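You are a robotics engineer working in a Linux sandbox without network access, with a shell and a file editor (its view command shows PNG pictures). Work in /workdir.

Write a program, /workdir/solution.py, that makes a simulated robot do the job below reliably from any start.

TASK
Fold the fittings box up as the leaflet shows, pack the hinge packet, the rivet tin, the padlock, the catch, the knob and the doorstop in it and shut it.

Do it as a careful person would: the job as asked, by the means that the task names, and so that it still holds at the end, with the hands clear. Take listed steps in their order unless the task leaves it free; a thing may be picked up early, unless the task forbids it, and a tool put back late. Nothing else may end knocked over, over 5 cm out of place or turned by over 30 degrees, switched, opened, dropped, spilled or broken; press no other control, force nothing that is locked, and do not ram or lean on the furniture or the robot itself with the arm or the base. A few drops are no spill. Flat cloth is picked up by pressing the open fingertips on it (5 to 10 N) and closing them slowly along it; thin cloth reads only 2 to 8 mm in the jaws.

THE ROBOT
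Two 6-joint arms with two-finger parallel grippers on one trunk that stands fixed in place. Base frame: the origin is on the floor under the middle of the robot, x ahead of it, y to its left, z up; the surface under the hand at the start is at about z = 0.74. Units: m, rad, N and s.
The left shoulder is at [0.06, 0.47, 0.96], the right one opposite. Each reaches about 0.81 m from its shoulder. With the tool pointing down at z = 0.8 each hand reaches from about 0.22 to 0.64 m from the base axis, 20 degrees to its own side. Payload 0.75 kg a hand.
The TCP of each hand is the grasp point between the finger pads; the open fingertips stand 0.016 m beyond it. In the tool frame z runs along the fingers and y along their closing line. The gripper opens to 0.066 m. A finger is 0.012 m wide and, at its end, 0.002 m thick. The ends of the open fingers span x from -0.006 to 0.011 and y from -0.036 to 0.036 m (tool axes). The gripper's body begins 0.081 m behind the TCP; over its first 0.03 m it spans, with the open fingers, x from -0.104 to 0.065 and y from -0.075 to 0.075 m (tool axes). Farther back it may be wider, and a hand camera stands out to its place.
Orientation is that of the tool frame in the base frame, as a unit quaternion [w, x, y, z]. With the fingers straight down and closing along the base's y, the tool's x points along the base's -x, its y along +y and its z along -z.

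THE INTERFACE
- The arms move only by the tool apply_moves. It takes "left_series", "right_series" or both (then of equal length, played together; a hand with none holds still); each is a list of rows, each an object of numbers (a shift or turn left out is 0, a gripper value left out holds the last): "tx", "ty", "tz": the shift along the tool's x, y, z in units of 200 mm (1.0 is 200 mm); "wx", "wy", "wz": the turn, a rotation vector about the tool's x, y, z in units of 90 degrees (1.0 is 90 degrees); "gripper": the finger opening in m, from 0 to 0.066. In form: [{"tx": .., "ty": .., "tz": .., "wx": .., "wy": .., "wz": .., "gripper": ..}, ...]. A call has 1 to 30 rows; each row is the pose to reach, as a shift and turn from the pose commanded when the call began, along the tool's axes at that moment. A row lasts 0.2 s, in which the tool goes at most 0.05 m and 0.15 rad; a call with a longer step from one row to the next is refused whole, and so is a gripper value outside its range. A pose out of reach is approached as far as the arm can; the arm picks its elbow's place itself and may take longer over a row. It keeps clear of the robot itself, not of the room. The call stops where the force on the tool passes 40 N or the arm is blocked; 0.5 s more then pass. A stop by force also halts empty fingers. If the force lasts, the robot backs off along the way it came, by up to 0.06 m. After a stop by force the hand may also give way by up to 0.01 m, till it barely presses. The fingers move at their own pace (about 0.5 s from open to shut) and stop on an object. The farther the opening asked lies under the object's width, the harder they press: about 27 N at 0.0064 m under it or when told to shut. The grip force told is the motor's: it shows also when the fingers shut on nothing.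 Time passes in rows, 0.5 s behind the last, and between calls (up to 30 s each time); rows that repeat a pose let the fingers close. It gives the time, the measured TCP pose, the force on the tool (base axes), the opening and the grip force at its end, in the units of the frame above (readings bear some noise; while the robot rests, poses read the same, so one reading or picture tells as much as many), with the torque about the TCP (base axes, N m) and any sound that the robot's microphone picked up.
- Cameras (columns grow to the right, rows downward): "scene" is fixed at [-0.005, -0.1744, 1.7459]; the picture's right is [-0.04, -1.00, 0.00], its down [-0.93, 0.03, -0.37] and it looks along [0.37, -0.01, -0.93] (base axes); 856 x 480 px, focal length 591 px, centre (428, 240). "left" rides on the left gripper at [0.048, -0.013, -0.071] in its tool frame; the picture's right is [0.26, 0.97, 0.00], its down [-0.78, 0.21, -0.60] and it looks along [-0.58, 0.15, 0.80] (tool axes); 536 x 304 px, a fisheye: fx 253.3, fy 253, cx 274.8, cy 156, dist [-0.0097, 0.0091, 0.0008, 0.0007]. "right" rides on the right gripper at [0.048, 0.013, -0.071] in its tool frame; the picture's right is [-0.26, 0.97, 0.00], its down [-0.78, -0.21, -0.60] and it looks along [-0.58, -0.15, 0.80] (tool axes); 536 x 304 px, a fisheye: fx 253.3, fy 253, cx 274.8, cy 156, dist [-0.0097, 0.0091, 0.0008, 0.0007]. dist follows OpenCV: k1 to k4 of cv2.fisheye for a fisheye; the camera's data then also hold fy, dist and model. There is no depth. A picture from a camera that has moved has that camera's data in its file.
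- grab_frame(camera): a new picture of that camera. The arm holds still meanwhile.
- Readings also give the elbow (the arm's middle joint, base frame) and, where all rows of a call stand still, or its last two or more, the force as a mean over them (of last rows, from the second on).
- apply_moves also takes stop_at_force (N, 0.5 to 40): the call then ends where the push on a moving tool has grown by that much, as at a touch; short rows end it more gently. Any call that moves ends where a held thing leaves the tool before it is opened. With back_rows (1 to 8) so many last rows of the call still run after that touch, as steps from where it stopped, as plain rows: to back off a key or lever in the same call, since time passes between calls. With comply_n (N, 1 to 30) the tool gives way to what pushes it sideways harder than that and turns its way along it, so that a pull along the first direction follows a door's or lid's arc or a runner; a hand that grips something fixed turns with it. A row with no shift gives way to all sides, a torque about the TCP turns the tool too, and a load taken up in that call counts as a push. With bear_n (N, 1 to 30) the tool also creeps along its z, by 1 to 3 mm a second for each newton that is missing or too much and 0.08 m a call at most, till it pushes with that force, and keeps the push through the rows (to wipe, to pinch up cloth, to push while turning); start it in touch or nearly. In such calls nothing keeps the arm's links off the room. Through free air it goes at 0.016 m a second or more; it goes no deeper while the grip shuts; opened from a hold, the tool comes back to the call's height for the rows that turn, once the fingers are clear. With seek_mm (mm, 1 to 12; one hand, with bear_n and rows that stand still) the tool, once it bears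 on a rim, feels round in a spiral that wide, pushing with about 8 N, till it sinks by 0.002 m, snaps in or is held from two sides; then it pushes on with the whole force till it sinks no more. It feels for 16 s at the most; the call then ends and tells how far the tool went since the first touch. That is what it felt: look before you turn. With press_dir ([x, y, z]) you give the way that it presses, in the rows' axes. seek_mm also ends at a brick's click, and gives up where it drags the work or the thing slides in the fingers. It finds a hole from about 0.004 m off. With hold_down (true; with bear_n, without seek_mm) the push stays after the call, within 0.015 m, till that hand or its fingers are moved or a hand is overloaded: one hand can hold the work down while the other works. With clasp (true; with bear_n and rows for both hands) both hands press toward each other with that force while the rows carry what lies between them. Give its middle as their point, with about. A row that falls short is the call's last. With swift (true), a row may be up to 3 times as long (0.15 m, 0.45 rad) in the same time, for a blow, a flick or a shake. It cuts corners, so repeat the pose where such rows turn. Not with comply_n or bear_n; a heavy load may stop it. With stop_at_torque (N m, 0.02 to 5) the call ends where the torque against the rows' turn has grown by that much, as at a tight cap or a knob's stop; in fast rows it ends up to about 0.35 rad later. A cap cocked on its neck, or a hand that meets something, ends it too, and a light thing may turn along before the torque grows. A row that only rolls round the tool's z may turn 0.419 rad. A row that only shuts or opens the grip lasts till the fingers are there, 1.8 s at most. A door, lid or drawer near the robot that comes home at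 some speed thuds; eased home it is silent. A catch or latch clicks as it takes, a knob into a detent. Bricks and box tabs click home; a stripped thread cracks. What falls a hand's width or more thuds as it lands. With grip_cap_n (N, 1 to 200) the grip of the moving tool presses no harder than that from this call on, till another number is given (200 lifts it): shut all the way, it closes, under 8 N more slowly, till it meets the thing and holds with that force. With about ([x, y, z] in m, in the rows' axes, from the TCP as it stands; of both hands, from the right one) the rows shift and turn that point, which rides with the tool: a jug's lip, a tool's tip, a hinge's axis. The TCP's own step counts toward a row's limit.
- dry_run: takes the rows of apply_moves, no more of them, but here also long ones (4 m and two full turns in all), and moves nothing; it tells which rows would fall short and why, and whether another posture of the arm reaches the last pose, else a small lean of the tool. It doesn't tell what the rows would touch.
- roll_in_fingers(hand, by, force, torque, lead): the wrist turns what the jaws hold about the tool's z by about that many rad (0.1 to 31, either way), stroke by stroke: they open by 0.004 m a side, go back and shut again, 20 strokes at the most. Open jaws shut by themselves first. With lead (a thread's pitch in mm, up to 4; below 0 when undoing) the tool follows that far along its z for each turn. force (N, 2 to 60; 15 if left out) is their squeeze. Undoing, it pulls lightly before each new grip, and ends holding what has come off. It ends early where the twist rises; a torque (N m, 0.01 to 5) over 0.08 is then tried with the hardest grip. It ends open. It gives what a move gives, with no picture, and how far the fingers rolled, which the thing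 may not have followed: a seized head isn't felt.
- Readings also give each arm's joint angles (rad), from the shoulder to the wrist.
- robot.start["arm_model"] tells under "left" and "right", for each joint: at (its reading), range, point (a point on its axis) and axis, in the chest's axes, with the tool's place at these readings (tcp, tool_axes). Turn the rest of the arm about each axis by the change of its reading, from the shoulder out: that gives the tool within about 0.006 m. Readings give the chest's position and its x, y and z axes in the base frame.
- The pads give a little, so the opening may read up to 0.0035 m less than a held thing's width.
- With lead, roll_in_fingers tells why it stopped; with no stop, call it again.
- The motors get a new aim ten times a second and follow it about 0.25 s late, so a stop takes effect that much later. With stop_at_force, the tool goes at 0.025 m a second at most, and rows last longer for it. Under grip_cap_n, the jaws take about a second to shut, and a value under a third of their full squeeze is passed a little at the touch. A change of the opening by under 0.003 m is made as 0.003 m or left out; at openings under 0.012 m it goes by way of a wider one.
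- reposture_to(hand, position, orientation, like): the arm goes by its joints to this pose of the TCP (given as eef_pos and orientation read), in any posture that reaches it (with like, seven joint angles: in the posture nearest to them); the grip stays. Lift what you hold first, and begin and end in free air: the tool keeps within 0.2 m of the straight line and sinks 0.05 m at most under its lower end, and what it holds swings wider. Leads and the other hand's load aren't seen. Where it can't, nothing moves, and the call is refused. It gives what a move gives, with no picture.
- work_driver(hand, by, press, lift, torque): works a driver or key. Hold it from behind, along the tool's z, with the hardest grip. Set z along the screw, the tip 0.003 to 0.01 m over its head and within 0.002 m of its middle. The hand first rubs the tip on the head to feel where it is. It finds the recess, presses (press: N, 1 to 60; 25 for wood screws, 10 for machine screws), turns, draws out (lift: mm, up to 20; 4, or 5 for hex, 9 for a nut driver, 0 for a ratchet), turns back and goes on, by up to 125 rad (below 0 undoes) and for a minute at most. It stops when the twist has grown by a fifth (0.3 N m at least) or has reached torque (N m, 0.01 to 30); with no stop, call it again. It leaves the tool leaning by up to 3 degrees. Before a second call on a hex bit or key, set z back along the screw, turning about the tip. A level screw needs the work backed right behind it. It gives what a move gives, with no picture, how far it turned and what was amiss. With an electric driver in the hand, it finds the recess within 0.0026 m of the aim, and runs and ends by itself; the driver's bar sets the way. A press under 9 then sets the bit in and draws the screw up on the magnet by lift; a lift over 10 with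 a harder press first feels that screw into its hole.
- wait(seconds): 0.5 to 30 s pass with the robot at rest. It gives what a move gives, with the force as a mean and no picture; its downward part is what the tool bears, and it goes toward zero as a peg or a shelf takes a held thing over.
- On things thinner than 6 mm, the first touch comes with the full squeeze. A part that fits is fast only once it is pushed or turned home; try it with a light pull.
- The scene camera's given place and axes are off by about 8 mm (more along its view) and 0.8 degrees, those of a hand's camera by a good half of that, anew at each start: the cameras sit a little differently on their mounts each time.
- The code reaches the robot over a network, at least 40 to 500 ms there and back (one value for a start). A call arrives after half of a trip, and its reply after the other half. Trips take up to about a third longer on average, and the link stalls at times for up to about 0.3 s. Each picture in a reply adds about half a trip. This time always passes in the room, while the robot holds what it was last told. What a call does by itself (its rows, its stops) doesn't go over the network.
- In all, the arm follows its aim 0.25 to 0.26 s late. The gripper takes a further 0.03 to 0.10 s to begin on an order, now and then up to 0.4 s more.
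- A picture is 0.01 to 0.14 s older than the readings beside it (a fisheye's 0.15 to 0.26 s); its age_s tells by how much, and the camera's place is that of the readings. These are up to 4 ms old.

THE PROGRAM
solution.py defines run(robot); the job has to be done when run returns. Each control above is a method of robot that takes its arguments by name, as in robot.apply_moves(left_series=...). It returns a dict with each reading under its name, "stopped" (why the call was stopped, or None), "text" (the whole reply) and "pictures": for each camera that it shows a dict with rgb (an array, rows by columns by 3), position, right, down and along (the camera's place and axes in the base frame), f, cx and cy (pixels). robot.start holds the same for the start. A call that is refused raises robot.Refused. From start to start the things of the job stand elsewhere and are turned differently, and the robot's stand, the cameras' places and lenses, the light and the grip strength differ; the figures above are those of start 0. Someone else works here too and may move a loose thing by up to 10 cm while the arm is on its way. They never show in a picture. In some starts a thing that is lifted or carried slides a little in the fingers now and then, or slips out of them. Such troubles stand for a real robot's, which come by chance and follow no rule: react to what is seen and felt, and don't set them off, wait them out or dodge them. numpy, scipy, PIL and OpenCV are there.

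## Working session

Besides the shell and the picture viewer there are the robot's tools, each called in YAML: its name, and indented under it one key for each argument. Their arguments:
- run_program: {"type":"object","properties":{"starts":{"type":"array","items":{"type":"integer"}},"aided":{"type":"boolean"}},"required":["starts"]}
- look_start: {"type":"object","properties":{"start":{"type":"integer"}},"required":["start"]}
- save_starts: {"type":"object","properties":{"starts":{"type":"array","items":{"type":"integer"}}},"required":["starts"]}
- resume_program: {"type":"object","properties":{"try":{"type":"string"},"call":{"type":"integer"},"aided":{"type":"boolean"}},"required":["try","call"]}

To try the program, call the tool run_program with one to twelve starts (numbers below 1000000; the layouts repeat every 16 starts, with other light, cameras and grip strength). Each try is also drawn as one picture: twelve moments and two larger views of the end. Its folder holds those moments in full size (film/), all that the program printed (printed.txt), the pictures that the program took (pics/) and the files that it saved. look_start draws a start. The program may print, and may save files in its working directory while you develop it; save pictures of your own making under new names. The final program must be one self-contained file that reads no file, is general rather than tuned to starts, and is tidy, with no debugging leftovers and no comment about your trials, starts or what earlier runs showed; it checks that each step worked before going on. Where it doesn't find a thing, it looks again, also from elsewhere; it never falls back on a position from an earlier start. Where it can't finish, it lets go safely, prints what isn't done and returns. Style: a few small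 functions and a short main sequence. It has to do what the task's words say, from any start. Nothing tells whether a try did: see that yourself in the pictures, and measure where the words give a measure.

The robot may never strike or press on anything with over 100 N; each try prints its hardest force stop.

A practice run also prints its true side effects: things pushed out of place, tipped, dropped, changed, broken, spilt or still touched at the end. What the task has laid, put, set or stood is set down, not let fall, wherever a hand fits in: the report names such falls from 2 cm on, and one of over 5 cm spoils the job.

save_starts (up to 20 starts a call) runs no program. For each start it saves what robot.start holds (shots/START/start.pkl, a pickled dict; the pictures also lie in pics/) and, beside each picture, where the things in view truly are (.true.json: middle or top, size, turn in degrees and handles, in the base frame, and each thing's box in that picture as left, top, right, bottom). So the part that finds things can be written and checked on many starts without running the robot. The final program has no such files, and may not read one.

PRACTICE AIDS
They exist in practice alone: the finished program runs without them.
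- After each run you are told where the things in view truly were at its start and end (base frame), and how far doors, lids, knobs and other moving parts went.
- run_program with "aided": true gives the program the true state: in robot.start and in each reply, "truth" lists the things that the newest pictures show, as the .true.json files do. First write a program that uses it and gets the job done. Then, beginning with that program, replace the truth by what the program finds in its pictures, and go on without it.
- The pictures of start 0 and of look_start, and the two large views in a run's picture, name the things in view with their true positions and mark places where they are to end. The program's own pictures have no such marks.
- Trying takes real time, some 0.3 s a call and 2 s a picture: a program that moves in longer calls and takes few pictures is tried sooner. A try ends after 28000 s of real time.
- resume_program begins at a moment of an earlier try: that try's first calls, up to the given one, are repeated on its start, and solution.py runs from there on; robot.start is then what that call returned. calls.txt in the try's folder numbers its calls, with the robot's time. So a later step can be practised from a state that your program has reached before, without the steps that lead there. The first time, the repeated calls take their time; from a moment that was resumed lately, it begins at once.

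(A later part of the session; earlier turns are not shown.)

run_program:
  starts: [1006,1007,1008,1009,1010,1011,1012,1013,1014,1015,1016,1017]
  aided: false

```text
start 1006: the program ran to its end; ended at 1377 s after 778 calls; force stops 0; side effects: none; picture: runs/091_start1006/film.png
truly, at the start (base frame, m): fittings box middle [0.395, 0.195, 0.741], turned 176.0 degrees; hinge packet middle [0.345, -0.236, 0.75], turned 68.0 degrees; fittings box inside top [0.394, 0.194, 0.743], turned 176.0 degrees; rivet tin middle [0.484, -0.2, 0.75], turned 120.0 degrees; padlock middle [0.596, -0.213, 0.748], turned 25.0 degrees; catch middle [0.484, 0.433, 0.748], turned 68.0 degrees; knob middle [0.593, 0.377, 0.752], turned 85.0 degrees; doorstop middle [0.396, 0.446, 0.751], turned -69.0 degrees; fittings box wall top middle [0.402, 0.324, 0.741], turned to -0.0 degrees (shut 90.0, open 0.0); fittings box front wall middle [0.401, 0.295, 0.741], turned to -0.0 degrees (shut 90.0, open 0.0); fittings box inner wall middle [0.404, 0.352, 0.741], turned to -0.0 degrees (shut 90.0, open 0.0); fittings box right lid wing middle [0.271, 0.005, 0.741], turned to 0.0 degrees (shut 90.0, open 0.0); fittings box lid flap middle [0.377, -0.088, 0.741], turned to 0.0 degrees (shut 90.0, open 0.0); fittings box right front ear middle [0.279, 0.303, 0.741], turned to -0.0 degrees (shut 90.0, open 0.0); fittings box lid middle [0.383, 0.002, 0.741], turned to 0.0 degrees (shut 90.0, open 0.0); fittings box left front ear middle [0.522, 0.288, 0.741], turned to -0.0 degrees (shut 90.0, open 0.0)
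truly, at the end (base frame, m): fittings box middle [0.384, 0.012, 0.741], turned 180.0 degrees; fittings box inside top [0.384, 0.01, 0.743], turned 180.0 degrees; blue hose tail middle [0.313, 0.525, 0.773], turned -90.0 degrees; red hose tail middle [0.389, 0.525, 0.773], turned -90.0 degrees; electrode cap middle [0.301, 0.745, 0.752], turned -90.0 degrees; die spring middle [0.276, -0.782, 0.762], turned -90.0 degrees; die spring middle [0.356, -0.782, 0.762], turned -90.0 degrees; water tube middle [0.313, 0.835, 0.783], turned -90.0 degrees; leaflet middle [0.64, 0.68, 0.873], turned -90.0 degrees
truly, parts that move: fittings box wall top turns from 90 (shut) to 0 (open) degrees: -0 at the start, -0.1 to 96.9 on the way, 80.9 at the end; fittings box front wall turns from 90 (shut) to 0 (open) degrees: -0 at the start, -0.1 to 90.5 on the way, 89.5 at the end; fittings box inner wall turns from 90 (shut) to 0 (open) degrees: -0 at the start, -0 to 108.6 on the way, 98.2 at the end; fittings box right lid wing turns from 90 (shut) to 0 (open) degrees: 0 at the start, 0 to 172 on the way, 95.6 at the end; fittings box lid flap turns from 90 (shut) to 0 (open) degrees: 0 at the start, -24.3 to 123.5 on the way, 86.7 at the end; fittings box right front ear turns from 90 (shut) to 0 (open) degrees: -0 at the start, -20.9 to 135.6 on the way, 89.6 at the end; fittings box lid turns from 90 (shut) to 0 (open) degrees: 0 at the start, -8 to 93 on the way, 93 at the end; fittings box left front ear turns from 90 (shut) to 0 (open) degrees: -0 at the start, -26.1 to 136.1 on the way, 89.6 at the end
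Trouble: the tabs do not click
The box is folded, packed and shut.

start 1007: the program ran to its end; ended at 1174 s after 640 calls; force stops 0; side effects: none; picture: runs/091_start1007/film.png
truly, at the start (base frame, m): fittings box middle [0.391, 0.016, 0.741], turned 178.0 degrees; hinge packet middle [0.687, -0.311, 0.75], turned -86.0 degrees; fittings box inside top [0.391, 0.014, 0.743], turned 178.0 degrees; rivet tin middle [0.525, -0.289, 0.75], turned -31.0 degrees; padlock middle [0.457, -0.333, 0.748], turned 79.0 degrees; catch middle [0.437, 0.267, 0.748], turned 96.0 degrees; knob middle [0.385, 0.297, 0.752], turned -76.0 degrees; doorstop middle [0.666, 0.284, 0.751], turned -121.0 degrees; fittings box inner wall middle [0.397, 0.173, 0.741], turned to -0.0 degrees (shut 90.0, open 0.0); fittings box wall top middle [0.396, 0.144, 0.741], turned to -0.0 degrees (shut 90.0, open 0.0); fittings box front wall middle [0.395, 0.115, 0.741], turned to -0.0 degrees (shut 90.0, open 0.0); fittings box left front ear middle [0.517, 0.111, 0.741], turned to -0.0 degrees (shut 90.0, open 0.0); fittings box right front ear middle [0.273, 0.12, 0.741], turned to -0.0 degrees (shut 90.0, open 0.0); red hose tail middle [0.439, 0.425, 0.773], turned -90.0 degrees; blue hose tail middle [0.363, 0.425, 0.773], turned -90.0 degrees; fittings box left side middle [0.513, 0.011, 0.741], turned to 0.0 degrees (shut 90.0, open 0.0)
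truly, at the end (base frame, m): fittings box middle [0.383, 0.04, 0.741], turned 176.0 degrees; fittings box inside top [0.383, 0.038, 0.743], turned 176.0 degrees; electrode cap middle [0.351, 0.645, 0.752], turned -90.0 degrees; blue hose tail middle [0.363, 0.425, 0.773], turned -90.0 degrees; red hose tail middle [0.439, 0.425, 0.773], turned -90.0 degrees; die spring middle [0.326, -0.882, 0.762], turned -90.0 degrees; die spring middle [0.406, -0.882, 0.762], turned -90.0 degrees; leaflet middle [0.689, 0.58, 0.873], turned -90.0 degrees
truly, parts that move: fittings box inner wall turns from 90 (shut) to 0 (open) degrees: -0 at the start, -0.7 to 109.4 on the way, 97.9 at the end; fittings box wall top turns from 90 (shut) to 0 (open) degrees: -0 at the start, -0.7 to 97.2 on the way, 81.2 at the end; fittings box front wall turns from 90 (shut) to 0 (open) degrees: -0 at the start, -0 to 90.5 on the way, 89.5 at the end; fittings box left front ear turns from 90 (shut) to 0 (open) degrees: -0 at the start, -27.9 to 136.1 on the way, 89.6 at the end; fittings box right front ear turns from 90 (shut) to 0 (open) degrees: -0 at the start, -19.1 to 137.4 on the way, 89.6 at the end; fittings box left side turns from 90 (shut) to 0 (open) degrees: 0 at the start, 0 to 146.4 on the way, 89.7 at the end; fittings box right lid wing turns from 90 (shut) to 0 (open) degrees: 0 at the start, 0 to 171.2 on the way, 94.6 at the end; fittings box lid turns from 90 (shut) to 0 (open) degrees: 0 at the start, -7.7 to 94 on the way, 93.1 at the end
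The box is folded, packed and shut.

start 1008: the program ran to its end; ended at 1364 s after 752 calls; force stops 0; side effects: none; picture: runs/091_start1008/film.png
truly, at the start (base frame, m): fittings box middle [0.391, -0.166, 0.741], turned 159.0 degrees; hinge packet middle [0.306, -0.532, 0.75], turned 62.0 degrees; fittings box inside top [0.391, -0.168, 0.743], turned 159.0 degrees; rivet tin middle [0.555, -0.358, 0.75], turned -12.0 degrees; padlock middle [0.395, -0.462, 0.748], turned -167.0 degrees; catch middle [0.298, 0.192, 0.748], turned 112.0 degrees; knob middle [0.391, 0.18, 0.752], turned -83.0 degrees; doorstop middle [0.576, 0.173, 0.751], turned 49.0 degrees; fittings box right front ear middle [0.313, -0.029, 0.741], turned to -0.0 degrees (shut 90.0, open 0.0); fittings box right side middle [0.277, -0.123, 0.741], turned to 0.0 degrees (shut 90.0, open 0.0); fittings box lid middle [0.322, -0.348, 0.741], turned to -0.0 degrees (shut 90.0, open 0.0); fittings box back wall middle [0.356, -0.259, 0.741], turned to -0.0 degrees (shut 90.0, open 0.0); fittings box wall top middle [0.437, -0.046, 0.741], turned to -0.0 degrees (shut 90.0, open 0.0); fittings box front wall middle [0.427, -0.073, 0.741], turned to -0.0 degrees (shut 90.0, open 0.0); fittings box lid flap middle [0.29, -0.432, 0.741], turned to 0.0 degrees (shut 90.0, open 0.0); fittings box inner wall middle [0.447, -0.019, 0.741], turned to -0.0 degrees (shut 90.0, open 0.0)
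truly, at the end (base frame, m): fittings box middle [0.386, 0.102, 0.741], turned 175.0 degrees; knob middle [0.338, 0.148, 0.755], turned -47.0 degrees; water tube middle [0.363, 0.635, 0.783], turned -90.0 degrees; electrode cap middle [0.351, 0.545, 0.752], turned -90.0 degrees; flat hinge middle [0.331, 0.835, 0.759], turned -90.0 degrees; tabbed flap middle [0.201, 0.835, 0.764], turned -90.0 degrees; blue hose tail middle [0.363, 0.325, 0.773], turned -90.0 degrees; red hose tail middle [0.439, 0.325, 0.773], turned -90.0 degrees; leaflet middle [0.69, 0.48, 0.873], turned -90.0 degrees; die spring middle [0.326, -0.982, 0.762], turned -90.0 degrees
truly, parts that move: fittings box right front ear turns from 90 (shut) to 0 (open) degrees: -0 at the start, -20.3 to 140 on the way, 89.6 at the end; fittings box right side turns from 90 (shut) to 0 (open) degrees: 0 at the start, 0 to 143.6 on the way, 89.5 at the end; fittings box lid turns from 90 (shut) to 0 (open) degrees: -0 at the start, -4.5 to 92.3 on the way, 91 at the end; fittings box back wall turns from 90 (shut) to 0 (open) degrees: -0 at the start, -0.9 to 90.5 on the way, 87.4 at the end; fittings box wall top turns from 90 (shut) to 0 (open) degrees: -0 at the start, -0.1 to 95.7 on the way, 81.3 at the end; fittings box front wall turns from 90 (shut) to 0 (open) degrees: -0 at the start, -0 to 90.5 on the way, 89.5 at the end; fittings box lid flap turns from 90 (shut) to 0 (open) degrees: 0 at the start, -25.7 to 131 on the way, 88.5 at the end; fittings box inner wall turns from 90 (shut) to 0 (open) degrees: -0 at the start, -1.6 to 109.8 on the way, 97.8 at the end
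Trouble: the flap does not go in
Trouble: the box is not where it was expected
The box is folded, packed and shut.

start 1009: the program ran to its end; ended at 1465 s after 701 calls; force stops 1, the hardest at 40 N; side effects: none; picture: runs/091_start1009/film.png
truly, at the start (base frame, m): fittings box middle [0.39, 0.049, 0.741], turned 178.0 degrees; hinge packet middle [0.348, -0.34, 0.75], turned -32.0 degrees; fittings box inside top [0.39, 0.048, 0.743], turned 178.0 degrees; rivet tin middle [0.555, -0.208, 0.75], turned 45.0 degrees; padlock middle [0.691, -0.293, 0.748], turned -155.0 degrees; catch middle [0.415, 0.367, 0.748], turned 116.0 degrees; knob middle [0.294, 0.367, 0.752], turned 133.0 degrees; doorstop middle [0.579, 0.17, 0.751], turned -27.0 degrees; fittings box lid middle [0.384, -0.145, 0.741], turned to 0.0 degrees (shut 90.0, open 0.0); fittings box lid flap middle [0.382, -0.235, 0.741], turned to 0.0 degrees (shut 90.0, open 0.0); fittings box left lid wing middle [0.495, -0.151, 0.741], turned to 0.0 degrees (shut 90.0, open 0.0); fittings box back wall middle [0.387, -0.05, 0.741], turned to -0.0 degrees (shut 90.0, open 0.0); fittings box right lid wing middle [0.273, -0.145, 0.741], turned to 0.0 degrees (shut 90.0, open 0.0); fittings box left back ear middle [0.509, -0.053, 0.741], turned to 0.0 degrees (shut 90.0, open 0.0); fittings box right back ear middle [0.265, -0.047, 0.741], turned to 0.0 degrees (shut 90.0, open 0.0); fittings box inner wall middle [0.394, 0.206, 0.741], turned to -0.0 degrees (shut 90.0, open 0.0)
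truly, at the end (base frame, m): fittings box middle [0.374, 0.046, 0.741], turned 179.0 degrees; electrode cap middle [0.351, 0.645, 0.752], turned -90.0 degrees; water tube middle [0.363, 0.735, 0.783], turned -90.0 degrees; blue hose tail middle [0.363, 0.425, 0.773], turned -90.0 degrees; red hose tail middle [0.439, 0.425, 0.773], turned -90.0 degrees; die spring middle [0.326, -0.882, 0.762], turned -90.0 degrees; die spring middle [0.406, -0.882, 0.762], turned -90.0 degrees; leaflet middle [0.69, 0.58, 0.873], turned -90.0 degrees
truly, parts that move: fittings box lid turns from 90 (shut) to 0 (open) degrees: 0 at the start, -8.8 to 93.7 on the way, 92.6 at the end; fittings box lid flap turns from 90 (shut) to 0 (open) degrees: 0 at the start, -24.2 to 122.1 on the way, 87.1 at the end; fittings box left lid wing turns from 90 (shut) to 0 (open) degrees: 0 at the start, 0 to 172 on the way, 95.9 at the end; fittings box back wall turns from 90 (shut) to 0 (open) degrees: -0 at the start, -0.1 to 90.6 on the way, 87.6 at the end; fittings box right lid wing turns from 90 (shut) to 0 (open) degrees: 0 at the start, 0 to 172 on the way, 96.7 at the end; fittings box left back ear turns from 90 (shut) to 0 (open) degrees: 0 at the start, -27.9 to 150.6 on the way, 89.4 at the end; fittings box right back ear turns from 90 (shut) to 0 (open) degrees: 0 at the start, -25.8 to 144.1 on the way, 89.4 at the end; fittings box inner wall turns from 90 (shut) to 0 (open) degrees: -0 at the start, -1.6 to 109.3 on the way, 89.8 at the end
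Trouble: stopped in row 2 (right hand): the force on the tool passed its limit at 40 N (the readings are from after the stop); the commanded pose is now the measured one
The box is folded, packed and shut.

start 1010: the program ran to its end; ended at 1436 s after 788 calls; force stops 1, the hardest at 40 N; side effects: none; picture: runs/091_start1010/film.png
truly, at the start (base frame, m): fittings box middle [0.434, -0.006, 0.741], turned 171.0 degrees; hinge packet middle [0.415, -0.48, 0.75], turned 177.0 degrees; fittings box inside top [0.433, -0.008, 0.743], turned 171.0 degrees; rivet tin middle [0.328, -0.354, 0.75], turned 100.0 degrees; padlock middle [0.519, -0.403, 0.748], turned 176.0 degrees; catch middle [0.536, 0.209, 0.748], turned -7.0 degrees; knob middle [0.323, 0.276, 0.752], turned 88.0 degrees; doorstop middle [0.472, 0.254, 0.751], turned -100.0 degrees; fittings box lid middle [0.404, -0.198, 0.741], turned to 0.0 degrees (shut 90.0, open 0.0); fittings box lid flap middle [0.39, -0.287, 0.741], turned to 0.0 degrees (shut 90.0, open 0.0); fittings box right lid wing middle [0.293, -0.184, 0.741], turned to 0.0 degrees (shut 90.0, open 0.0); fittings box back wall middle [0.418, -0.105, 0.741], turned to -0.0 degrees (shut 90.0, open 0.0); fittings box left lid wing middle [0.514, -0.218, 0.741], turned to 0.0 degrees (shut 90.0, open 0.0); fittings box right back ear middle [0.298, -0.086, 0.741], turned to 0.0 degrees (shut 90.0, open 0.0); fittings box left back ear middle [0.539, -0.123, 0.741], turned to 0.0 degrees (shut 90.0, open 0.0); fittings box right front ear middle [0.328, 0.111, 0.741], turned to -0.0 degrees (shut 90.0, open 0.0)
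truly, at the end (base frame, m): fittings box middle [0.38, 0.034, 0.741], turned 180.0 degrees; water tube middle [0.363, 0.635, 0.783], turned -90.0 degrees; electrode cap middle [0.351, 0.545, 0.752], turned -90.0 degrees; flat hinge middle [0.331, 0.835, 0.759], turned -90.0 degrees; tabbed flap middle [0.201, 0.835, 0.764], turned -90.0 degrees; blue hose tail middle [0.363, 0.325, 0.773], turned -90.0 degrees; red hose tail middle [0.439, 0.325, 0.773], turned -90.0 degrees; leaflet middle [0.69, 0.48, 0.873], turned -90.0 degrees; die spring middle [0.326, -0.982, 0.762], turned -90.0 degrees
truly, parts that move: fittings box lid turns from 90 (shut) to 0 (open) degrees: 0 at the start, -9.4 to 93 on the way, 93 at the end; fittings box lid flap turns from 90 (shut) to 0 (open) degrees: 0 at the start, -25.1 to 121.7 on the way, 86.8 at the end; fittings box right lid wing turns from 90 (shut) to 0 (open) degrees: 0 at the start, 0 to 172 on the way, 95.8 at the end; fittings box back wall turns from 90 (shut) to 0 (open) degrees: -0 at the start, -0.7 to 90.5 on the way, 87.6 at the end; fittings box left lid wing turns from 90 (shut) to 0 (open) degrees: 0 at the start, 0 to 171.4 on the way, 95.5 at the end; fittings box right back ear turns from 90 (shut) to 0 (open) degrees: 0 at the start, -25.3 to 144.3 on the way, 89.4 at the end; fittings box left back ear turns from 90 (shut) to 0 (open) degrees: 0 at the start, -23.9 to 150.6 on the way, 89.4 at the end; fittings box right front ear turns from 90 (shut) to 0 (open) degrees: -0 at the start, -25.3 to 136.2 on the way, 89.6 at the end
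Trouble: stopped in row 2 (right hand): the force on the tool passed its limit at 40 N (the readings are from after the stop); the commanded pose is now the measured one
The box is folded, packed and shut.

start 1011: the program ran to its end; ended at 1241 s after 655 calls; force stops 0; side effects: none; picture: runs/091_start1011/film.png
truly, at the start (base frame, m): fittings box middle [0.431, 0.046, 0.741], turned 175.0 degrees; hinge packet middle [0.342, -0.304, 0.75], turned -164.0 degrees; fittings box inside top [0.431, 0.044, 0.743], turned 175.0 degrees; rivet tin middle [0.449, -0.362, 0.75], turned 37.0 degrees; padlock middle [0.686, -0.288, 0.748], turned 63.0 degrees; catch middle [0.304, 0.286, 0.748], turned -53.0 degrees; doorstop middle [0.468, 0.293, 0.751], turned -63.0 degrees; fittings box wall top middle [0.443, 0.174, 0.741], turned to -0.0 degrees (shut 90.0, open 0.0); fittings box right front ear middle [0.318, 0.157, 0.741], turned to -0.0 degrees (shut 90.0, open 0.0); fittings box front wall middle [0.44, 0.146, 0.741], turned to -0.0 degrees (shut 90.0, open 0.0); fittings box inner wall middle [0.445, 0.203, 0.741], turned to -0.0 degrees (shut 90.0, open 0.0); fittings box right side middle [0.309, 0.057, 0.741], turned to 0.0 degrees (shut 90.0, open 0.0); fittings box left front ear middle [0.561, 0.134, 0.741], turned to -0.0 degrees (shut 90.0, open 0.0); fittings box left side middle [0.552, 0.035, 0.741], turned to 0.0 degrees (shut 90.0, open 0.0); fittings box right back ear middle [0.3, -0.041, 0.741], turned to 0.0 degrees (shut 90.0, open 0.0); fittings box back wall middle [0.421, -0.053, 0.741], turned to -0.0 degrees (shut 90.0, open 0.0)
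truly, at the end (base frame, m): fittings box middle [0.385, 0.016, 0.741], turned 178.0 degrees; electrode cap middle [0.351, 0.695, 0.752], turned -90.0 degrees; blue hose tail middle [0.363, 0.475, 0.773], turned -90.0 degrees; red hose tail middle [0.439, 0.475, 0.773], turned -90.0 degrees; die spring middle [0.326, -0.832, 0.762], turned -90.0 degrees; die spring middle [0.406, -0.832, 0.762], turned -90.0 degrees; leaflet middle [0.69, 0.63, 0.873], turned -90.0 degrees
truly, parts that move: fittings box wall top turns from 90 (shut) to 0 (open) degrees: -0 at the start, -0.8 to 96.6 on the way, 81.1 at the end; fittings box right front ear turns from 90 (shut) to 0 (open) degrees: -0 at the start, -27.9 to 138.7 on the way, 89.6 at the end; fittings box front wall turns from 90 (shut) to 0 (open) degrees: -0 at the start, -0 to 90.8 on the way, 89.5 at the end; fittings box inner wall turns from 90 (shut) to 0 (open) degrees: -0 at the start, -0.6 to 109.9 on the way, 98 at the end; fittings box right side turns from 90 (shut) to 0 (open) degrees: 0 at the start, 0 to 146.4 on the way, 89.5 at the end; fittings box left front ear turns from 90 (shut) to 0 (open) degrees: -0 at the start, -21.7 to 136.1 on the way, 89.6 at the end; fittings box left side turns from 90 (shut) to 0 (open) degrees: 0 at the start, 0 to 144.1 on the way, 89.5 at the end; fittings box right back ear turns from 90 (shut) to 0 (open) degrees: 0 at the start, -27.9 to 146.2 on the way, 89.4 at the end
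The box is folded, packed and shut.

start 1012: the program ran to its end; ended at 1472 s after 645 calls; force stops 0; side effects: none; picture: runs/091_start1012/film.png
truly, at the start (base frame, m): fittings box middle [0.459, -0.005, 0.741], turned -172.0 degrees; hinge packet middle [0.384, -0.355, 0.75], turned -170.0 degrees; fittings box inside top [0.459, -0.007, 0.743], turned -172.0 degrees; rivet tin middle [0.288, -0.333, 0.75], turned 8.0 degrees; padlock middle [0.543, -0.38, 0.748], turned 105.0 degrees; catch middle [0.533, 0.266, 0.748], turned 125.0 degrees; knob middle [0.652, 0.172, 0.752], turned 58.0 degrees; doorstop middle [0.304, 0.2, 0.751], turned 117.0 degrees; fittings box right front ear middle [0.323, 0.076, 0.741], turned to -0.0 degrees (shut 90.0, open 0.0); fittings box front wall middle [0.444, 0.094, 0.741], turned to -0.0 degrees (shut 90.0, open 0.0); fittings box wall top middle [0.44, 0.122, 0.741], turned to -0.0 degrees (shut 90.0, open 0.0); fittings box right side middle [0.338, -0.023, 0.741], turned to 0.0 degrees (shut 90.0, open 0.0); fittings box inner wall middle [0.436, 0.15, 0.741], turned to -0.0 degrees (shut 90.0, open 0.0); fittings box right lid wing middle [0.377, -0.216, 0.741], turned to 0.0 degrees (shut 90.0, open 0.0); fittings box right back ear middle [0.352, -0.121, 0.741], turned to 0.0 degrees (shut 90.0, open 0.0); fittings box left front ear middle [0.565, 0.112, 0.741], turned to -0.0 degrees (shut 90.0, open 0.0)
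truly, at the end (base frame, m): fittings box middle [0.421, 0.109, 0.742], turned 130.0 degrees; hinge packet middle [0.384, -0.355, 0.75], turned -170.0 degrees; fittings box inside top [0.42, 0.108, 0.743], turned 130.0 degrees; rivet tin middle [0.295, -0.397, 0.75], turned 53.0 degrees; padlock middle [0.543, -0.38, 0.748], turned 105.0 degrees; catch middle [0.518, 0.341, 0.748], turned 135.0 degrees; knob middle [0.652, 0.172, 0.752], turned 58.0 degrees; doorstop middle [0.294, 0.315, 0.751], turned 117.0 degrees; water tube middle [0.363, 0.685, 0.783], turned -90.0 degrees; electrode cap middle [0.351, 0.595, 0.752], turned -90.0 degrees; blue hose tail middle [0.363, 0.375, 0.773], turned -90.0 degrees; red hose tail middle [0.439, 0.375, 0.773], turned -90.0 degrees; flat hinge middle [0.331, 0.885, 0.759], turned -90.0 degrees; tabbed flap middle [0.201, 0.885, 0.764], turned -90.0 degrees; die spring middle [0.326, -0.932, 0.762], turned -90.0 degrees; die spring middle [0.406, -0.932, 0.762], turned -90.0 degrees
truly, parts that move: fittings box right front ear turns from 90 (shut) to 0 (open) degrees: -0 at the start, -22.7 to 135.6 on the way, 78.8 at the end; fittings box front wall turns from 90 (shut) to 0 (open) degrees: -0 at the start, -0.3 to 90.8 on the way, 17.2 at the end; fittings box wall top turns from 90 (shut) to 0 (open) degrees: -0 at the start, -0.4 to 91.7 on the way, 49.2 at the end; fittings box right side turns from 90 (shut) to 0 (open) degrees: 0 at the start, 0 to 144.4 on the way, 75.3 at the end; fittings box inner wall turns from 90 (shut) to 0 (open) degrees: -0 at the start, -0.2 to 12.3 on the way, 0.9 at the end; fittings box right lid wing turns from 90 (shut) to 0 (open) degrees: 0 at the start, 0 to 0.2 on the way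, 0.2 at the end; fittings box right back ear turns from 90 (shut) to 0 (open) degrees: 0 at the start, -22.6 to 142.3 on the way, 65.9 at the end; fittings box left front ear turns from 90 (shut) to 0 (open) degrees: -0 at the start, -15.2 to 139.3 on the way, 78.5 at the end
Trouble: stopped in row 4 (left hand): the arm was blocked (hand on the other arm); the commanded pose is now the measured one
Trouble: the near back ear does not stay in
Trouble: the box is not where it was expected
Trouble: the box is not in sight
Trouble: the box is not in sight
Trouble: the box is not in sight
Trouble: the box is not in sight
Not done: the back ears, the back wall, the wings, the flap, packing, shutting the lid

start 1013: the program ran to its end; ended at 1486 s after 824 calls; force stops 1, the hardest at 40 N; side effects: none; picture: runs/091_start1013/film.png
truly, at the start (base frame, m): fittings box middle [0.464, -0.002, 0.741], turned -176.0 degrees; hinge packet middle [0.381, -0.353, 0.75], turned -104.0 degrees; fittings box inside top [0.465, -0.004, 0.743], turned -176.0 degrees; rivet tin middle [0.305, -0.367, 0.75], turned -108.0 degrees; padlock middle [0.607, -0.329, 0.748], turned 4.0 degrees; catch middle [0.686, 0.251, 0.748], turned 113.0 degrees; knob middle [0.532, 0.274, 0.752], turned -39.0 degrees; doorstop middle [0.324, 0.209, 0.751], turned 148.0 degrees; fittings box lid flap middle [0.484, -0.286, 0.741], turned to 0.0 degrees (shut 90.0, open 0.0); fittings box lid middle [0.478, -0.196, 0.741], turned to 0.0 degrees (shut 90.0, open 0.0); fittings box right lid wing middle [0.367, -0.207, 0.741], turned to 0.0 degrees (shut 90.0, open 0.0); fittings box right front ear middle [0.336, 0.089, 0.741], turned to -0.0 degrees (shut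 90.0, open 0.0); fittings box left lid wing middle [0.589, -0.192, 0.741], turned to 0.0 degrees (shut 90.0, open 0.0); fittings box back wall middle [0.471, -0.102, 0.741], turned to -0.0 degrees (shut 90.0, open 0.0); fittings box right back ear middle [0.349, -0.11, 0.741], turned to 0.0 degrees (shut 90.0, open 0.0); fittings box right side middle [0.343, -0.011, 0.741], turned to 0.0 degrees (shut 90.0, open 0.0)
truly, at the end (base frame, m): fittings box middle [0.386, 0.033, 0.741], turned -179.0 degrees; electrode cap middle [0.351, 0.645, 0.752], turned -90.0 degrees; water tube middle [0.363, 0.735, 0.783], turned -90.0 degrees; blue hose tail middle [0.363, 0.425, 0.773], turned -90.0 degrees; red hose tail middle [0.439, 0.425, 0.773], turned -90.0 degrees; die spring middle [0.326, -0.882, 0.762], turned -90.0 degrees; die spring middle [0.406, -0.882, 0.762], turned -90.0 degrees; leaflet middle [0.69, 0.58, 0.873], turned -90.0 degrees
truly, parts that move: fittings box lid flap turns from 90 (shut) to 0 (open) degrees: 0 at the start, -25.6 to 120.6 on the way, 86.8 at the end; fittings box lid turns from 90 (shut) to 0 (open) degrees: 0 at the start, -4.4 to 92.9 on the way, 92.9 at the end; fittings box right lid wing turns from 90 (shut) to 0 (open) degrees: 0 at the start, -0.1 to 172 on the way, 97.2 at the end; fittings box right front ear turns from 90 (shut) to 0 (open) degrees: -0 at the start, -23.4 to 138.6 on the way, 89.6 at the end; fittings box left lid wing turns from 90 (shut) to 0 (open) degrees: 0 at the start, 0 to 172 on the way, 95.8 at the end; fittings box back wall turns from 90 (shut) to 0 (open) degrees: -0 at the start, -0.9 to 90.5 on the way, 87.6 at the end; fittings box right back ear turns from 90 (shut) to 0 (open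) degrees: 0 at the start, -23.4 to 144.1 on the way, 89.4 at the end; fittings box right side turns from 90 (shut) to 0 (open) degrees: 0 at the start, 0 to 144.7 on the way, 89.5 at the end
Trouble: stopped in row 2 (right hand): the force on the tool passed its limit at 40 N (the readings are from after the stop); the commanded pose is now the measured one
Trouble: stopped in row 1 (left hand): the held thing left the tool; the commanded pose is now the measured one
Trouble: the catch is not in the fingers
Trouble: the catch is not in the fingers
The box is folded, packed and shut.

start 1014: the program ran to its end; ended at 1112 s after 482 calls; force stops 0; side effects: none; picture: runs/091_start1014/film.png
truly, at the start (base frame, m): fittings box middle [0.421, -0.152, 0.741], turned 150.0 degrees; hinge packet middle [0.376, -0.529, 0.75], turned -164.0 degrees; fittings box inside top [0.421, -0.154, 0.743], turned 150.0 degrees; rivet tin middle [0.27, -0.492, 0.75], turned -15.0 degrees; padlock middle [0.498, -0.443, 0.748], turned 114.0 degrees; catch middle [0.552, 0.046, 0.748], turned -85.0 degrees; knob middle [0.461, 0.134, 0.752], turned -98.0 degrees; doorstop middle [0.619, 0.208, 0.751], turned -13.0 degrees; fittings box right front ear middle [0.365, -0.005, 0.741], turned to -0.0 degrees (shut 90.0, open 0.0); fittings box right side middle [0.315, -0.092, 0.741], turned to 0.0 degrees (shut 90.0, open 0.0); fittings box wall top middle [0.485, -0.041, 0.741], turned to -0.0 degrees (shut 90.0, open 0.0); fittings box front wall middle [0.471, -0.066, 0.741], turned to -0.0 degrees (shut 90.0, open 0.0); fittings box inner wall middle [0.5, -0.016, 0.741], turned to -0.0 degrees (shut 90.0, open 0.0); fittings box left lid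 wing middle [0.42, -0.379, 0.741], turned to 0.0 degrees (shut 90.0, open 0.0); fittings box lid middle [0.325, -0.321, 0.741], turned to -0.0 degrees (shut 90.0, open 0.0); fittings box lid flap middle [0.28, -0.399, 0.741], turned to 0.0 degrees (shut 90.0, open 0.0)
truly, at the end (base frame, m): fittings box middle [0.39, 0.039, 0.741], turned -176.0 degrees; hinge packet middle [0.376, -0.529, 0.75], turned -164.0 degrees; fittings box inside top [0.39, 0.037, 0.743], turned -176.0 degrees; rivet tin middle [0.27, -0.492, 0.75], turned -15.0 degrees; padlock middle [0.498, -0.443, 0.748], turned 114.0 degrees; catch middle [0.534, 0.332, 0.748], turned -90.0 degrees; knob middle [0.532, 0.395, 0.752], turned -93.0 degrees; doorstop middle [0.619, 0.208, 0.751], turned -13.0 degrees; water tube middle [0.363, 0.635, 0.783], turned -90.0 degrees; electrode cap middle [0.351, 0.545, 0.752], turned -90.0 degrees; blue hose tail middle [0.363, 0.325, 0.773], turned -90.0 degrees; red hose tail middle [0.439, 0.325, 0.773], turned -90.0 degrees; leaflet middle [0.69, 0.48, 0.873], turned -90.0 degrees; die spring middle [0.326, -0.982, 0.762], turned -90.0 degrees
truly, parts that move: fittings box right front ear turns from 90 (shut) to 0 (open) degrees: -0 at the start, -27.9 to 137.3 on the way, 89.6 at the end; fittings box right side turns from 90 (shut) to 0 (open) degrees: 0 at the start, 0 to 146.4 on the way, 89.7 at the end; fittings box wall top turns from 90 (shut) to 0 (open) degrees: -0 at the start, -0.5 to 97.6 on the way, 82.4 at the end; fittings box front wall turns from 90 (shut) to 0 (open) degrees: -0 at the start, -0.1 to 90.6 on the way, 89.5 at the end; fittings box inner wall turns from 90 (shut) to 0 (open) degrees: -0 at the start, -0.5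 to 109.8 on the way, 96.7 at the end; fittings box left lid wing turns from 90 (shut) to 0 (open) degrees: 0 at the start, 0 to 0.3 on the way, 0.2 at the end; fittings box lid turns from 90 (shut) to 0 (open) degrees: -0 at the start, -0.2 to 0.1 on the way, -0.1 at the end; fittings box lid flap turns from 90 (shut) to 0 (open) degrees: 0 at the start, 0 to 0.3 on the way, 0.2 at the end
Trouble: a pose was out of reach
Trouble: a pose was out of reach
Trouble: a pose was out of reach
Trouble: a pose was out of reach
Trouble: a pose was out of reach
Trouble: a pose was out of reach
Not done: locking the front wall, getting under the lid, the back ears, the back wall, the wings, the flap, packing, shutting the lid

start 1015: the program ran to its end; ended at 1336 s after 707 calls; force stops 0; side effects: none; picture: runs/091_start1015/film.png
truly, at the start (base frame, m): fittings box middle [0.444, -0.03, 0.741], turned -170.0 degrees; hinge packet middle [0.317, -0.533, 0.75], turned 30.0 degrees; fittings box inside top [0.444, -0.032, 0.743], turned -170.0 degrees; rivet tin middle [0.405, -0.42, 0.75], turned 116.0 degrees; padlock middle [0.559, -0.48, 0.748], turned 150.0 degrees; catch middle [0.297, 0.136, 0.748], turned 71.0 degrees; knob middle [0.309, 0.202, 0.752], turned 157.0 degrees; doorstop middle [0.381, 0.213, 0.751], turned -133.0 degrees; fittings box right front ear middle [0.306, 0.047, 0.741], turned to -0.0 degrees (shut 90.0, open 0.0); fittings box right side middle [0.323, -0.051, 0.741], turned to 0.0 degrees (shut 90.0, open 0.0); fittings box front wall middle [0.426, 0.068, 0.741], turned to -0.0 degrees (shut 90.0, open 0.0); fittings box wall top middle [0.421, 0.097, 0.741], turned to -0.0 degrees (shut 90.0, open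 0.0); fittings box inner wall middle [0.416, 0.125, 0.741], turned to -0.0 degrees (shut 90.0, open 0.0); fittings box right lid wing middle [0.368, -0.244, 0.741], turned to 0.0 degrees (shut 90.0, open 0.0); fittings box right back ear middle [0.341, -0.149, 0.741], turned to 0.0 degrees (shut 90.0, open 0.0); fittings box back wall middle [0.461, -0.128, 0.741], turned to -0.0 degrees (shut 90.0, open 0.0)
truly, at the end (base frame, m): fittings box middle [0.377, 0.025, 0.741], turned 178.0 degrees; fittings box inside top [0.377, 0.024, 0.743], turned 178.0 degrees; water tube middle [0.363, 0.635, 0.783], turned -90.0 degrees; electrode cap middle [0.351, 0.545, 0.752], turned -90.0 degrees; flat hinge middle [0.331, 0.835, 0.759], turned -90.0 degrees; tabbed flap middle [0.201, 0.835, 0.764], turned -90.0 degrees; blue hose tail middle [0.363, 0.325, 0.773], turned -90.0 degrees; red hose tail middle [0.439, 0.325, 0.773], turned -90.0 degrees; leaflet middle [0.69, 0.48, 0.873], turned -90.0 degrees; die spring middle [0.326, -0.982, 0.762], turned -90.0 degrees
truly, parts that move: fittings box right front ear turns from 90 (shut) to 0 (open) degrees: -0 at the start, -27.6 to 135.9 on the way, 89.6 at the end; fittings box right side turns from 90 (shut) to 0 (open) degrees: 0 at the start, 0 to 146.2 on the way, 89.6 at the end; fittings box front wall turns from 90 (shut) to 0 (open) degrees: -0 at the start, -0.1 to 90.7 on the way, 89.5 at the end; fittings box wall top turns from 90 (shut) to 0 (open) degrees: -0 at the start, -0.6 to 98 on the way, 82.7 at the end; fittings box inner wall turns from 90 (shut) to 0 (open) degrees: -0 at the start, -0.6 to 109.8 on the way, 96.5 at the end; fittings box right lid wing turns from 90 (shut) to 0 (open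) degrees: 0 at the start, -0.1 to 172 on the way, 96.1 at the end; fittings box right back ear turns from 90 (shut) to 0 (open) degrees: 0 at the start, -27.5 to 148.2 on the way, 89.4 at the end; fittings box back wall turns from 90 (shut) to 0 (open) degrees: -0 at the start, -0.9 to 90.5 on the way, 87.6 at the end
The box is folded, packed and shut.

start 1016: the program ran to its end; ended at 1567 s after 720 calls; force stops 1, the hardest at 40 N; side effects: none; picture: runs/091_start1016/film.png
truly, at the start (base frame, m): fittings box middle [0.349, -0.024, 0.741], turned 153.0 degrees; hinge packet middle [0.308, -0.38, 0.75], turned 151.0 degrees; fittings box inside top [0.349, -0.026, 0.743], turned 153.0 degrees; rivet tin middle [0.501, -0.356, 0.75], turned 149.0 degrees; padlock middle [0.422, -0.358, 0.748], turned 8.0 degrees; catch middle [0.25, 0.198, 0.748], turned 0.0 degrees; knob middle [0.633, 0.281, 0.752], turned -103.0 degrees; doorstop middle [0.295, 0.284, 0.751], turned 34.0 degrees; fittings box front wall middle [0.395, 0.065, 0.741], turned to -0.0 degrees (shut 90.0, open 0.0); fittings box wall top middle [0.408, 0.091, 0.741], turned to -0.0 degrees (shut 90.0, open 0.0); fittings box right front ear middle [0.286, 0.12, 0.741], turned to -0.0 degrees (shut 90.0, open 0.0); fittings box inner wall middle [0.421, 0.116, 0.741], turned to -0.0 degrees (shut 90.0, open 0.0); fittings box right side middle [0.241, 0.032, 0.741], turned to 0.0 degrees (shut 90.0, open 0.0); fittings box left lid wing middle [0.359, -0.251, 0.741], turned to 0.0 degrees (shut 90.0, open 0.0); fittings box left back ear middle [0.413, -0.168, 0.741], turned to 0.0 degrees (shut 90.0, open 0.0); fittings box left front ear middle [0.504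, 0.01, 0.741], turned to -0.0 degrees (shut 90.0, open 0.0)
truly, at the end (base frame, m): fittings box middle [0.38, 0.033, 0.741], turned -178.0 degrees; water tube middle [0.313, 0.685, 0.783], turned -90.0 degrees; electrode cap middle [0.301, 0.595, 0.752], turned -90.0 degrees; blue hose tail middle [0.313, 0.375, 0.773], turned -90.0 degrees; red hose tail middle [0.389, 0.375, 0.773], turned -90.0 degrees; leaflet middle [0.64, 0.53, 0.873], turned -90.0 degrees; tabbed flap middle [0.151, 0.885, 0.764], turned -90.0 degrees; die spring middle [0.276, -0.932, 0.762], turned -90.0 degrees; die spring middle [0.356, -0.932, 0.762], turned -90.0 degrees
truly, parts that move: fittings box front wall turns from 90 (shut) to 0 (open) degrees: -0 at the start, -0.1 to 90.7 on the way, 89.4 at the end; fittings box wall top turns from 90 (shut) to 0 (open) degrees: -0 at the start, -0 to 97.7 on the way, 89.6 at the end; fittings box right front ear turns from 90 (shut) to 0 (open) degrees: -0 at the start, -27.9 to 139.6 on the way, 89.6 at the end; fittings box inner wall turns from 90 (shut) to 0 (open) degrees: -0 at the start, -1.3 to 109.9 on the way, 89.6 at the end; fittings box right side turns from 90 (shut) to 0 (open) degrees: 0 at the start, 0 to 146.3 on the way, 89.5 at the end; fittings box left lid wing turns from 90 (shut) to 0 (open) degrees: 0 at the start, 0 to 172 on the way, 96.8 at the end; fittings box left back ear turns from 90 (shut) to 0 (open) degrees: 0 at the start, -33.4 to 151.6 on the way, 89.4 at the end; fittings box left front ear turns from 90 (shut) to 0 (open) degrees: -0 at the start, -33.5 to 136.7 on the way, 89.6 at the end
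Trouble: stopped in row 2 (left hand): the force on the tool passed its limit at 40 N (the readings are from after the stop); the commanded pose is now the measured one
The box is folded, packed and shut.

start 1017: the program ran to its end; ended at 1266 s after 670 calls; force stops 0; side effects: none; picture: runs/091_start1017/film.png
truly, at the start (base frame, m): fittings box middle [0.443, -0.047, 0.741], turned -176.0 degrees; hinge packet middle [0.328, -0.502, 0.75], turned -64.0 degrees; fittings box inside top [0.443, -0.049, 0.743], turned -176.0 degrees; rivet tin middle [0.313, -0.386, 0.75], turned 135.0 degrees; padlock middle [0.49, -0.45, 0.748], turned -85.0 degrees; catch middle [0.425, 0.192, 0.748], turned 7.0 degrees; knob middle [0.314, 0.233, 0.752], turned -50.0 degrees; doorstop middle [0.648, 0.127, 0.751], turned 109.0 degrees; fittings box right front ear middle [0.314, 0.045, 0.741], turned to -0.0 degrees (shut 90.0, open 0.0); fittings box front wall middle [0.436, 0.053, 0.741], turned to -0.0 degrees (shut 90.0, open 0.0); fittings box wall top middle [0.434, 0.082, 0.741], turned to -0.0 degrees (shut 90.0, open 0.0); fittings box right side middle [0.321, -0.055, 0.741], turned to 0.0 degrees (shut 90.0, open 0.0); fittings box inner wall middle [0.432, 0.11, 0.741], turned to -0.0 degrees (shut 90.0, open 0.0); fittings box right lid wing middle [0.344, -0.251, 0.741], turned to 0.0 degrees (shut 90.0, open 0.0); fittings box lid flap middle [0.461, -0.33, 0.741], turned to 0.0 degrees (shut 90.0, open 0.0); fittings box lid middle [0.455, -0.241, 0.741], turned to 0.0 degrees (shut 90.0, open 0.0)
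truly, at the end (base frame, m): fittings box middle [0.38, 0.016, 0.741], turned 180.0 degrees; water tube middle [0.363, 0.635, 0.783], turned -90.0 degrees; electrode cap middle [0.351, 0.545, 0.752], turned -90.0 degrees; blue hose tail middle [0.363, 0.325, 0.773], turned -90.0 degrees; red hose tail middle [0.439, 0.325, 0.773], turned -90.0 degrees; leaflet middle [0.69, 0.48, 0.873], turned -90.0 degrees; die spring middle [0.326, -0.982, 0.762], turned -90.0 degrees
truly, parts that move: fittings box right front ear turns from 90 (shut) to 0 (open) degrees: -0 at the start, -20.1 to 141.7 on the way, 89.6 at the end; fittings box front wall turns from 90 (shut) to 0 (open) degrees: -0 at the start, -0.2 to 90.8 on the way, 89.5 at the end; fittings box wall top turns from 90 (shut) to 0 (open) degrees: -0 at the start, -1.6 to 98.1 on the way, 81.9 at the end; fittings box right side turns from 90 (shut) to 0 (open) degrees: 0 at the start, 0 to 143.5 on the way, 89.6 at the end; fittings box inner wall turns from 90 (shut) to 0 (open) degrees: -0 at the start, -1.2 to 107.6 on the way, 97.2 at the end; fittings box right lid wing turns from 90 (shut) to 0 (open) degrees: 0 at the start, -0.3 to 172 on the way, 96 at the end; fittings box lid flap turns from 90 (shut) to 0 (open) degrees: 0 at the start, -26.4 to 120.4 on the way, 86.5 at the end; fittings box lid turns from 90 (shut) to 0 (open) degrees: 0 at the start, -4.4 to 93.3 on the way, 93.3 at the end
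The box is folded, packed and shut.
```

```bash
cd /workdir; ls runs/091_start1012/ runs/091_start1012/film; ls runs/091_start1012/pics | tr '\n' ' '; echo; sed -n '1,3p' runs/091_start1012/calls.txt | cut -c1-300; cat dev/pv.py dev/zm.py
```

```text
runs/091_start1012/:
calls.txt
film
film.png
pics
printed.txt
solution.py

runs/091_start1012/film:
00_0s.png
01_47s.png
02_109s.png
03_172s.png
04_257s.png
05_398s.png
06_589s.png
07_726s.png
08_903s.png
09_1113s.png
10_1375s.png
11_1472s.png
000_left.json 000_left.png 000_right.json 000_right.png 000_scene.json 000_scene.png 007_scene.json 007_scene.png 008_scene.json 008_scene.png 011_left.json 011_left.png 013_left.json 013_left.png 016_left.json 016_left.png 019_left.json 019_left.png 025_right.json 025_right.png 028_right.json 028_right.png 031_right.json 031_right.png 034_right.json 034_right.png 039_scene.json 039_scene.png 045_right.json 045_right.png 066_left.json 066_left.png 072_left.json 072_left.png 076_left.json 076_left.png 095_left.json 095_left.png 110_left.json 110_left.png 116_right.json 116_right.png 124_left.json 124_left.png 125_right.json 125_right.png 131_scene.json 131_scene.png 132_scene.json 132_scene.png 135_left.json 135_left.png 139_left.json 139_left.png 141_left.json 141_left.png 145_left.json 145_left.png 151_right.json 151_right.png 154_right.json 154_right.png 157_right.json 157_right.png 160_right.json 160_right.png 166_scene.json 166_scene.png 168_right.json 168_right.png 178_left.json 178_left.png 187_left.json 187_left.png 198_left.json 198_left.png 199_right.json 199_right.png 204_left.json 204_left.png 213_left.json 213_left.png 219_left.json 219_left.png 228_left.json 228_left.png 248_scene.json 248_scene.png 250_left.json 250_left.png 252_left.json 252_left.png 255_right.json 255_right.png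 258_right.json 258_right.png 261_left.json 261_left.png 266_right.json 266_right.png 274_left.json 274_left.png 275_right.json 275_right.png 278_right.json 278_right.png 287_left.json 287_left.png 292_right.json 292_right.png 299_left.json 299_left.png 300_right.json 300_right.png 304_right.json 304_right.png 310_left.json 310_left.png 316_left.json 316_left.png 317_right.json 317_right.png 322_left.json 322_left.png 327_left.json 327_left.png 328_right.json 328_right.png 333_left.json 333_left.png 339_right.json 339_right.png 346_left.json 346_left.png 347_right.json 347_right.png 351_right.json 351_right.png 360_left.json 360_left.png 368_left.json 368_left.png 375_left.json 375_left.png 383_left.json 383_left.png 389_left.json 389_left.png 397_left.json 397_left.png 404_left.json 404_left.png 412_left.json 412_left.png 419_left.json 419_left.png 420_right.json 420_right.png 430_left.json 430_left.png 431_right.json 431_right.png 456_left.json 456_left.png 464_right.json 464_right.png 472_left.json 472_left.png 473_right.json 473_right.png 476_left.json 476_left.png 484_right.json 484_right.png 492_left.json 492_left.png 493_right.json 493_right.png 497_left.json 497_left.png 505_right.json 505_right.png 513_left.json 513_left.png 514_right.json 514_right.png 517_left.json 517_left.png 527_right.json 527_right.png 536_right.json 536_right.png 544_left.json 544_left.png 545_right.json 545_right.png 549_left.json 549_left.png 557_right.json 557_right.png 566_left.json 566_left.png 567_right.json 567_right.png 570_left.json 570_left.png 578_right.json 578_right.png 583_left.json 583_left.png 584_right.json 584_right.png 588_right.json 588_right.png 593_left.json 593_left.png 594_right.json 594_right.png 598_right.json 598_right.png 603_left.json 603_left.png 604_right.json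 604_right.png 614_scene.json 614_scene.png 616_left.json 616_left.png 618_left.json 618_left.png 621_right.json 621_right.png 623_right.json 623_right.png 626_left.json 626_left.png 633_right.json 633_right.png 641_left.json 641_left.png 642_right.json 642_right.png 645_left.json 645_left.png 651_right.json 651_right.png 656_left.json 656_left.png 657_right.json 657_right.png 661_right.json 661_right.png 666_left.json 666_left.png 667_right.json 667_right.png 672_left.json 672_left.png 679_right.json 679_right.png 684_left.json 684_left.png 685_right.json 685_right.png 694_scene.json 694_scene.png 697_scene.json 697_scene.png 700_scene.json 700_scene.png 703_scene.json 703_scene.png 
1 5.2 s apply_moves
2 8.9 s apply_moves
3 10.1 s reposture_to
from lib import *
run,a,b=sys.argv[1],int(sys.argv[2]),int(sys.argv[3]); cams=sys.argv[5] if len(sys.argv)>5 else 'lrs'
T=[]
for f in sorted(glob.glob(f'/workdir/runs/{run}/pics/*.png'),key=lambda f:int(f.split('/')[-1].split('_')[0])):
    n,c=f.split('/')[-1][:-4].split('_'); n=int(n)
    if a<=n<=b and c[0] in cams:
        im=np.clip(255*(cv2.imread(f)/255)**0.8,0,255).astype(np.uint8)
        im=cv2.resize(im[120:300,270:587],(536,304)) if c=='scene' else cv2.rotate(im,cv2.ROTATE_180)
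        T.append(label(im,f'{n} {c}'))
print(len(T)); sheet(T,int(sys.argv[4]))
from lib import *
T=[]
for s in sys.argv[2:]:
    run,n=s.split(':'); f=glob.glob(f'/workdir/runs/{run}/pics/{n}_*.png')[0]
    im=np.clip(255*(cv2.imread(f)/255)**0.6,0,255).astype(np.uint8)
    im=im[130:290,290:570] if 'scene' in f else cv2.rotate(im,cv2.ROTATE_180)[70:300,90:490]
    T.append(label(cv2.resize(im,(800,460),interpolation=cv2.INTER_CUBIC),s))
sheet(T,int(sys.argv[1]))
```

View /workdir/runs/091_start1008/film.png

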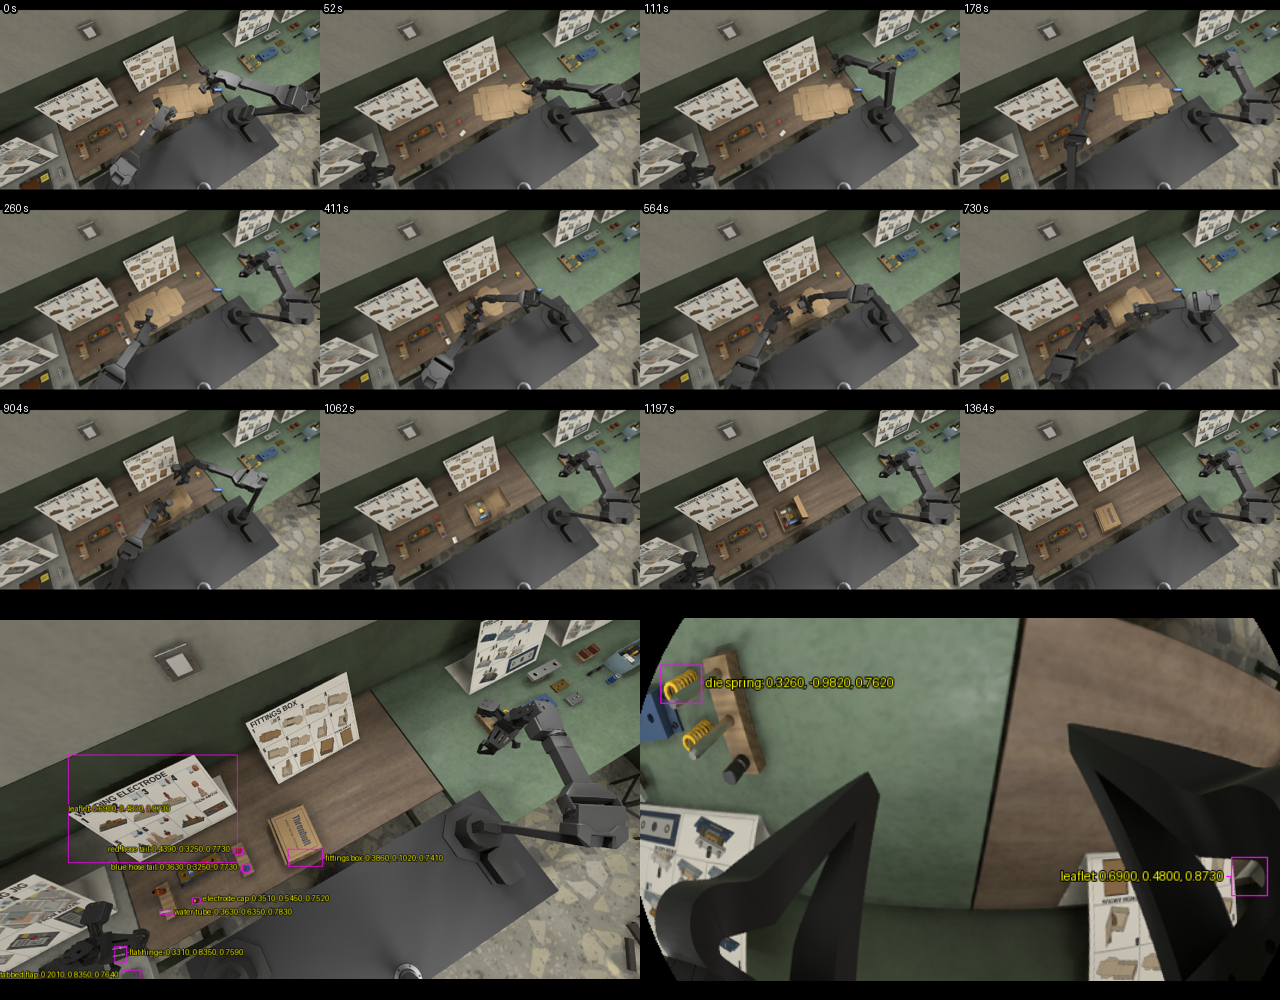

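```bash
cd /workdir/dev; python3 pv.py 091_start1012 333 465 4 lr; awk '$1>=385 && $1<=432' ../runs/091_start1012/calls.txt | tr '\n' ';' | sed 's/apply_moves/m/g'
```

```text
19
385 835.8 s m;386 837.0 s m;387 839.1 s m;388 840.6 s m;389 842.9 s m;390 844.7 s m;391 846.2 s m;392 847.7 s m;393 855.7 s m;394 857.8 s m;395 861.9 s m;396 863.6 s m;397 865.2 s m;398 868.5 s m;399 870.8 s m;400 874.9 s m;401 877.0 s m;402 878.7 s m;403 880.6 s m;404 886.3 s m;405 891.1 s m;406 891.5 s grab_frame;407 893.5 s m;408 894.6 s m;409 895.7 s m;410 897.2 s m;411 898.4 s m;412 903.1 s m;413 903.5 s grab_frame;414 905.1 s m;415 906.3 s m;416 907.8 s m;417 908.9 s m;418 910.9 s m;419 912.5 s m;420 913.8 s m;421 914.2 s grab_frame;422 914.8 s grab_frame;423 920.5 s m;424 921.8 s m;425 922.2 s grab_frame;426 924.2 s m;427 925.3 s m;428 926.4 s m;429 927.5 s m;430 929.0 s m;431 930.1 s m;432 934.7 s m;
```

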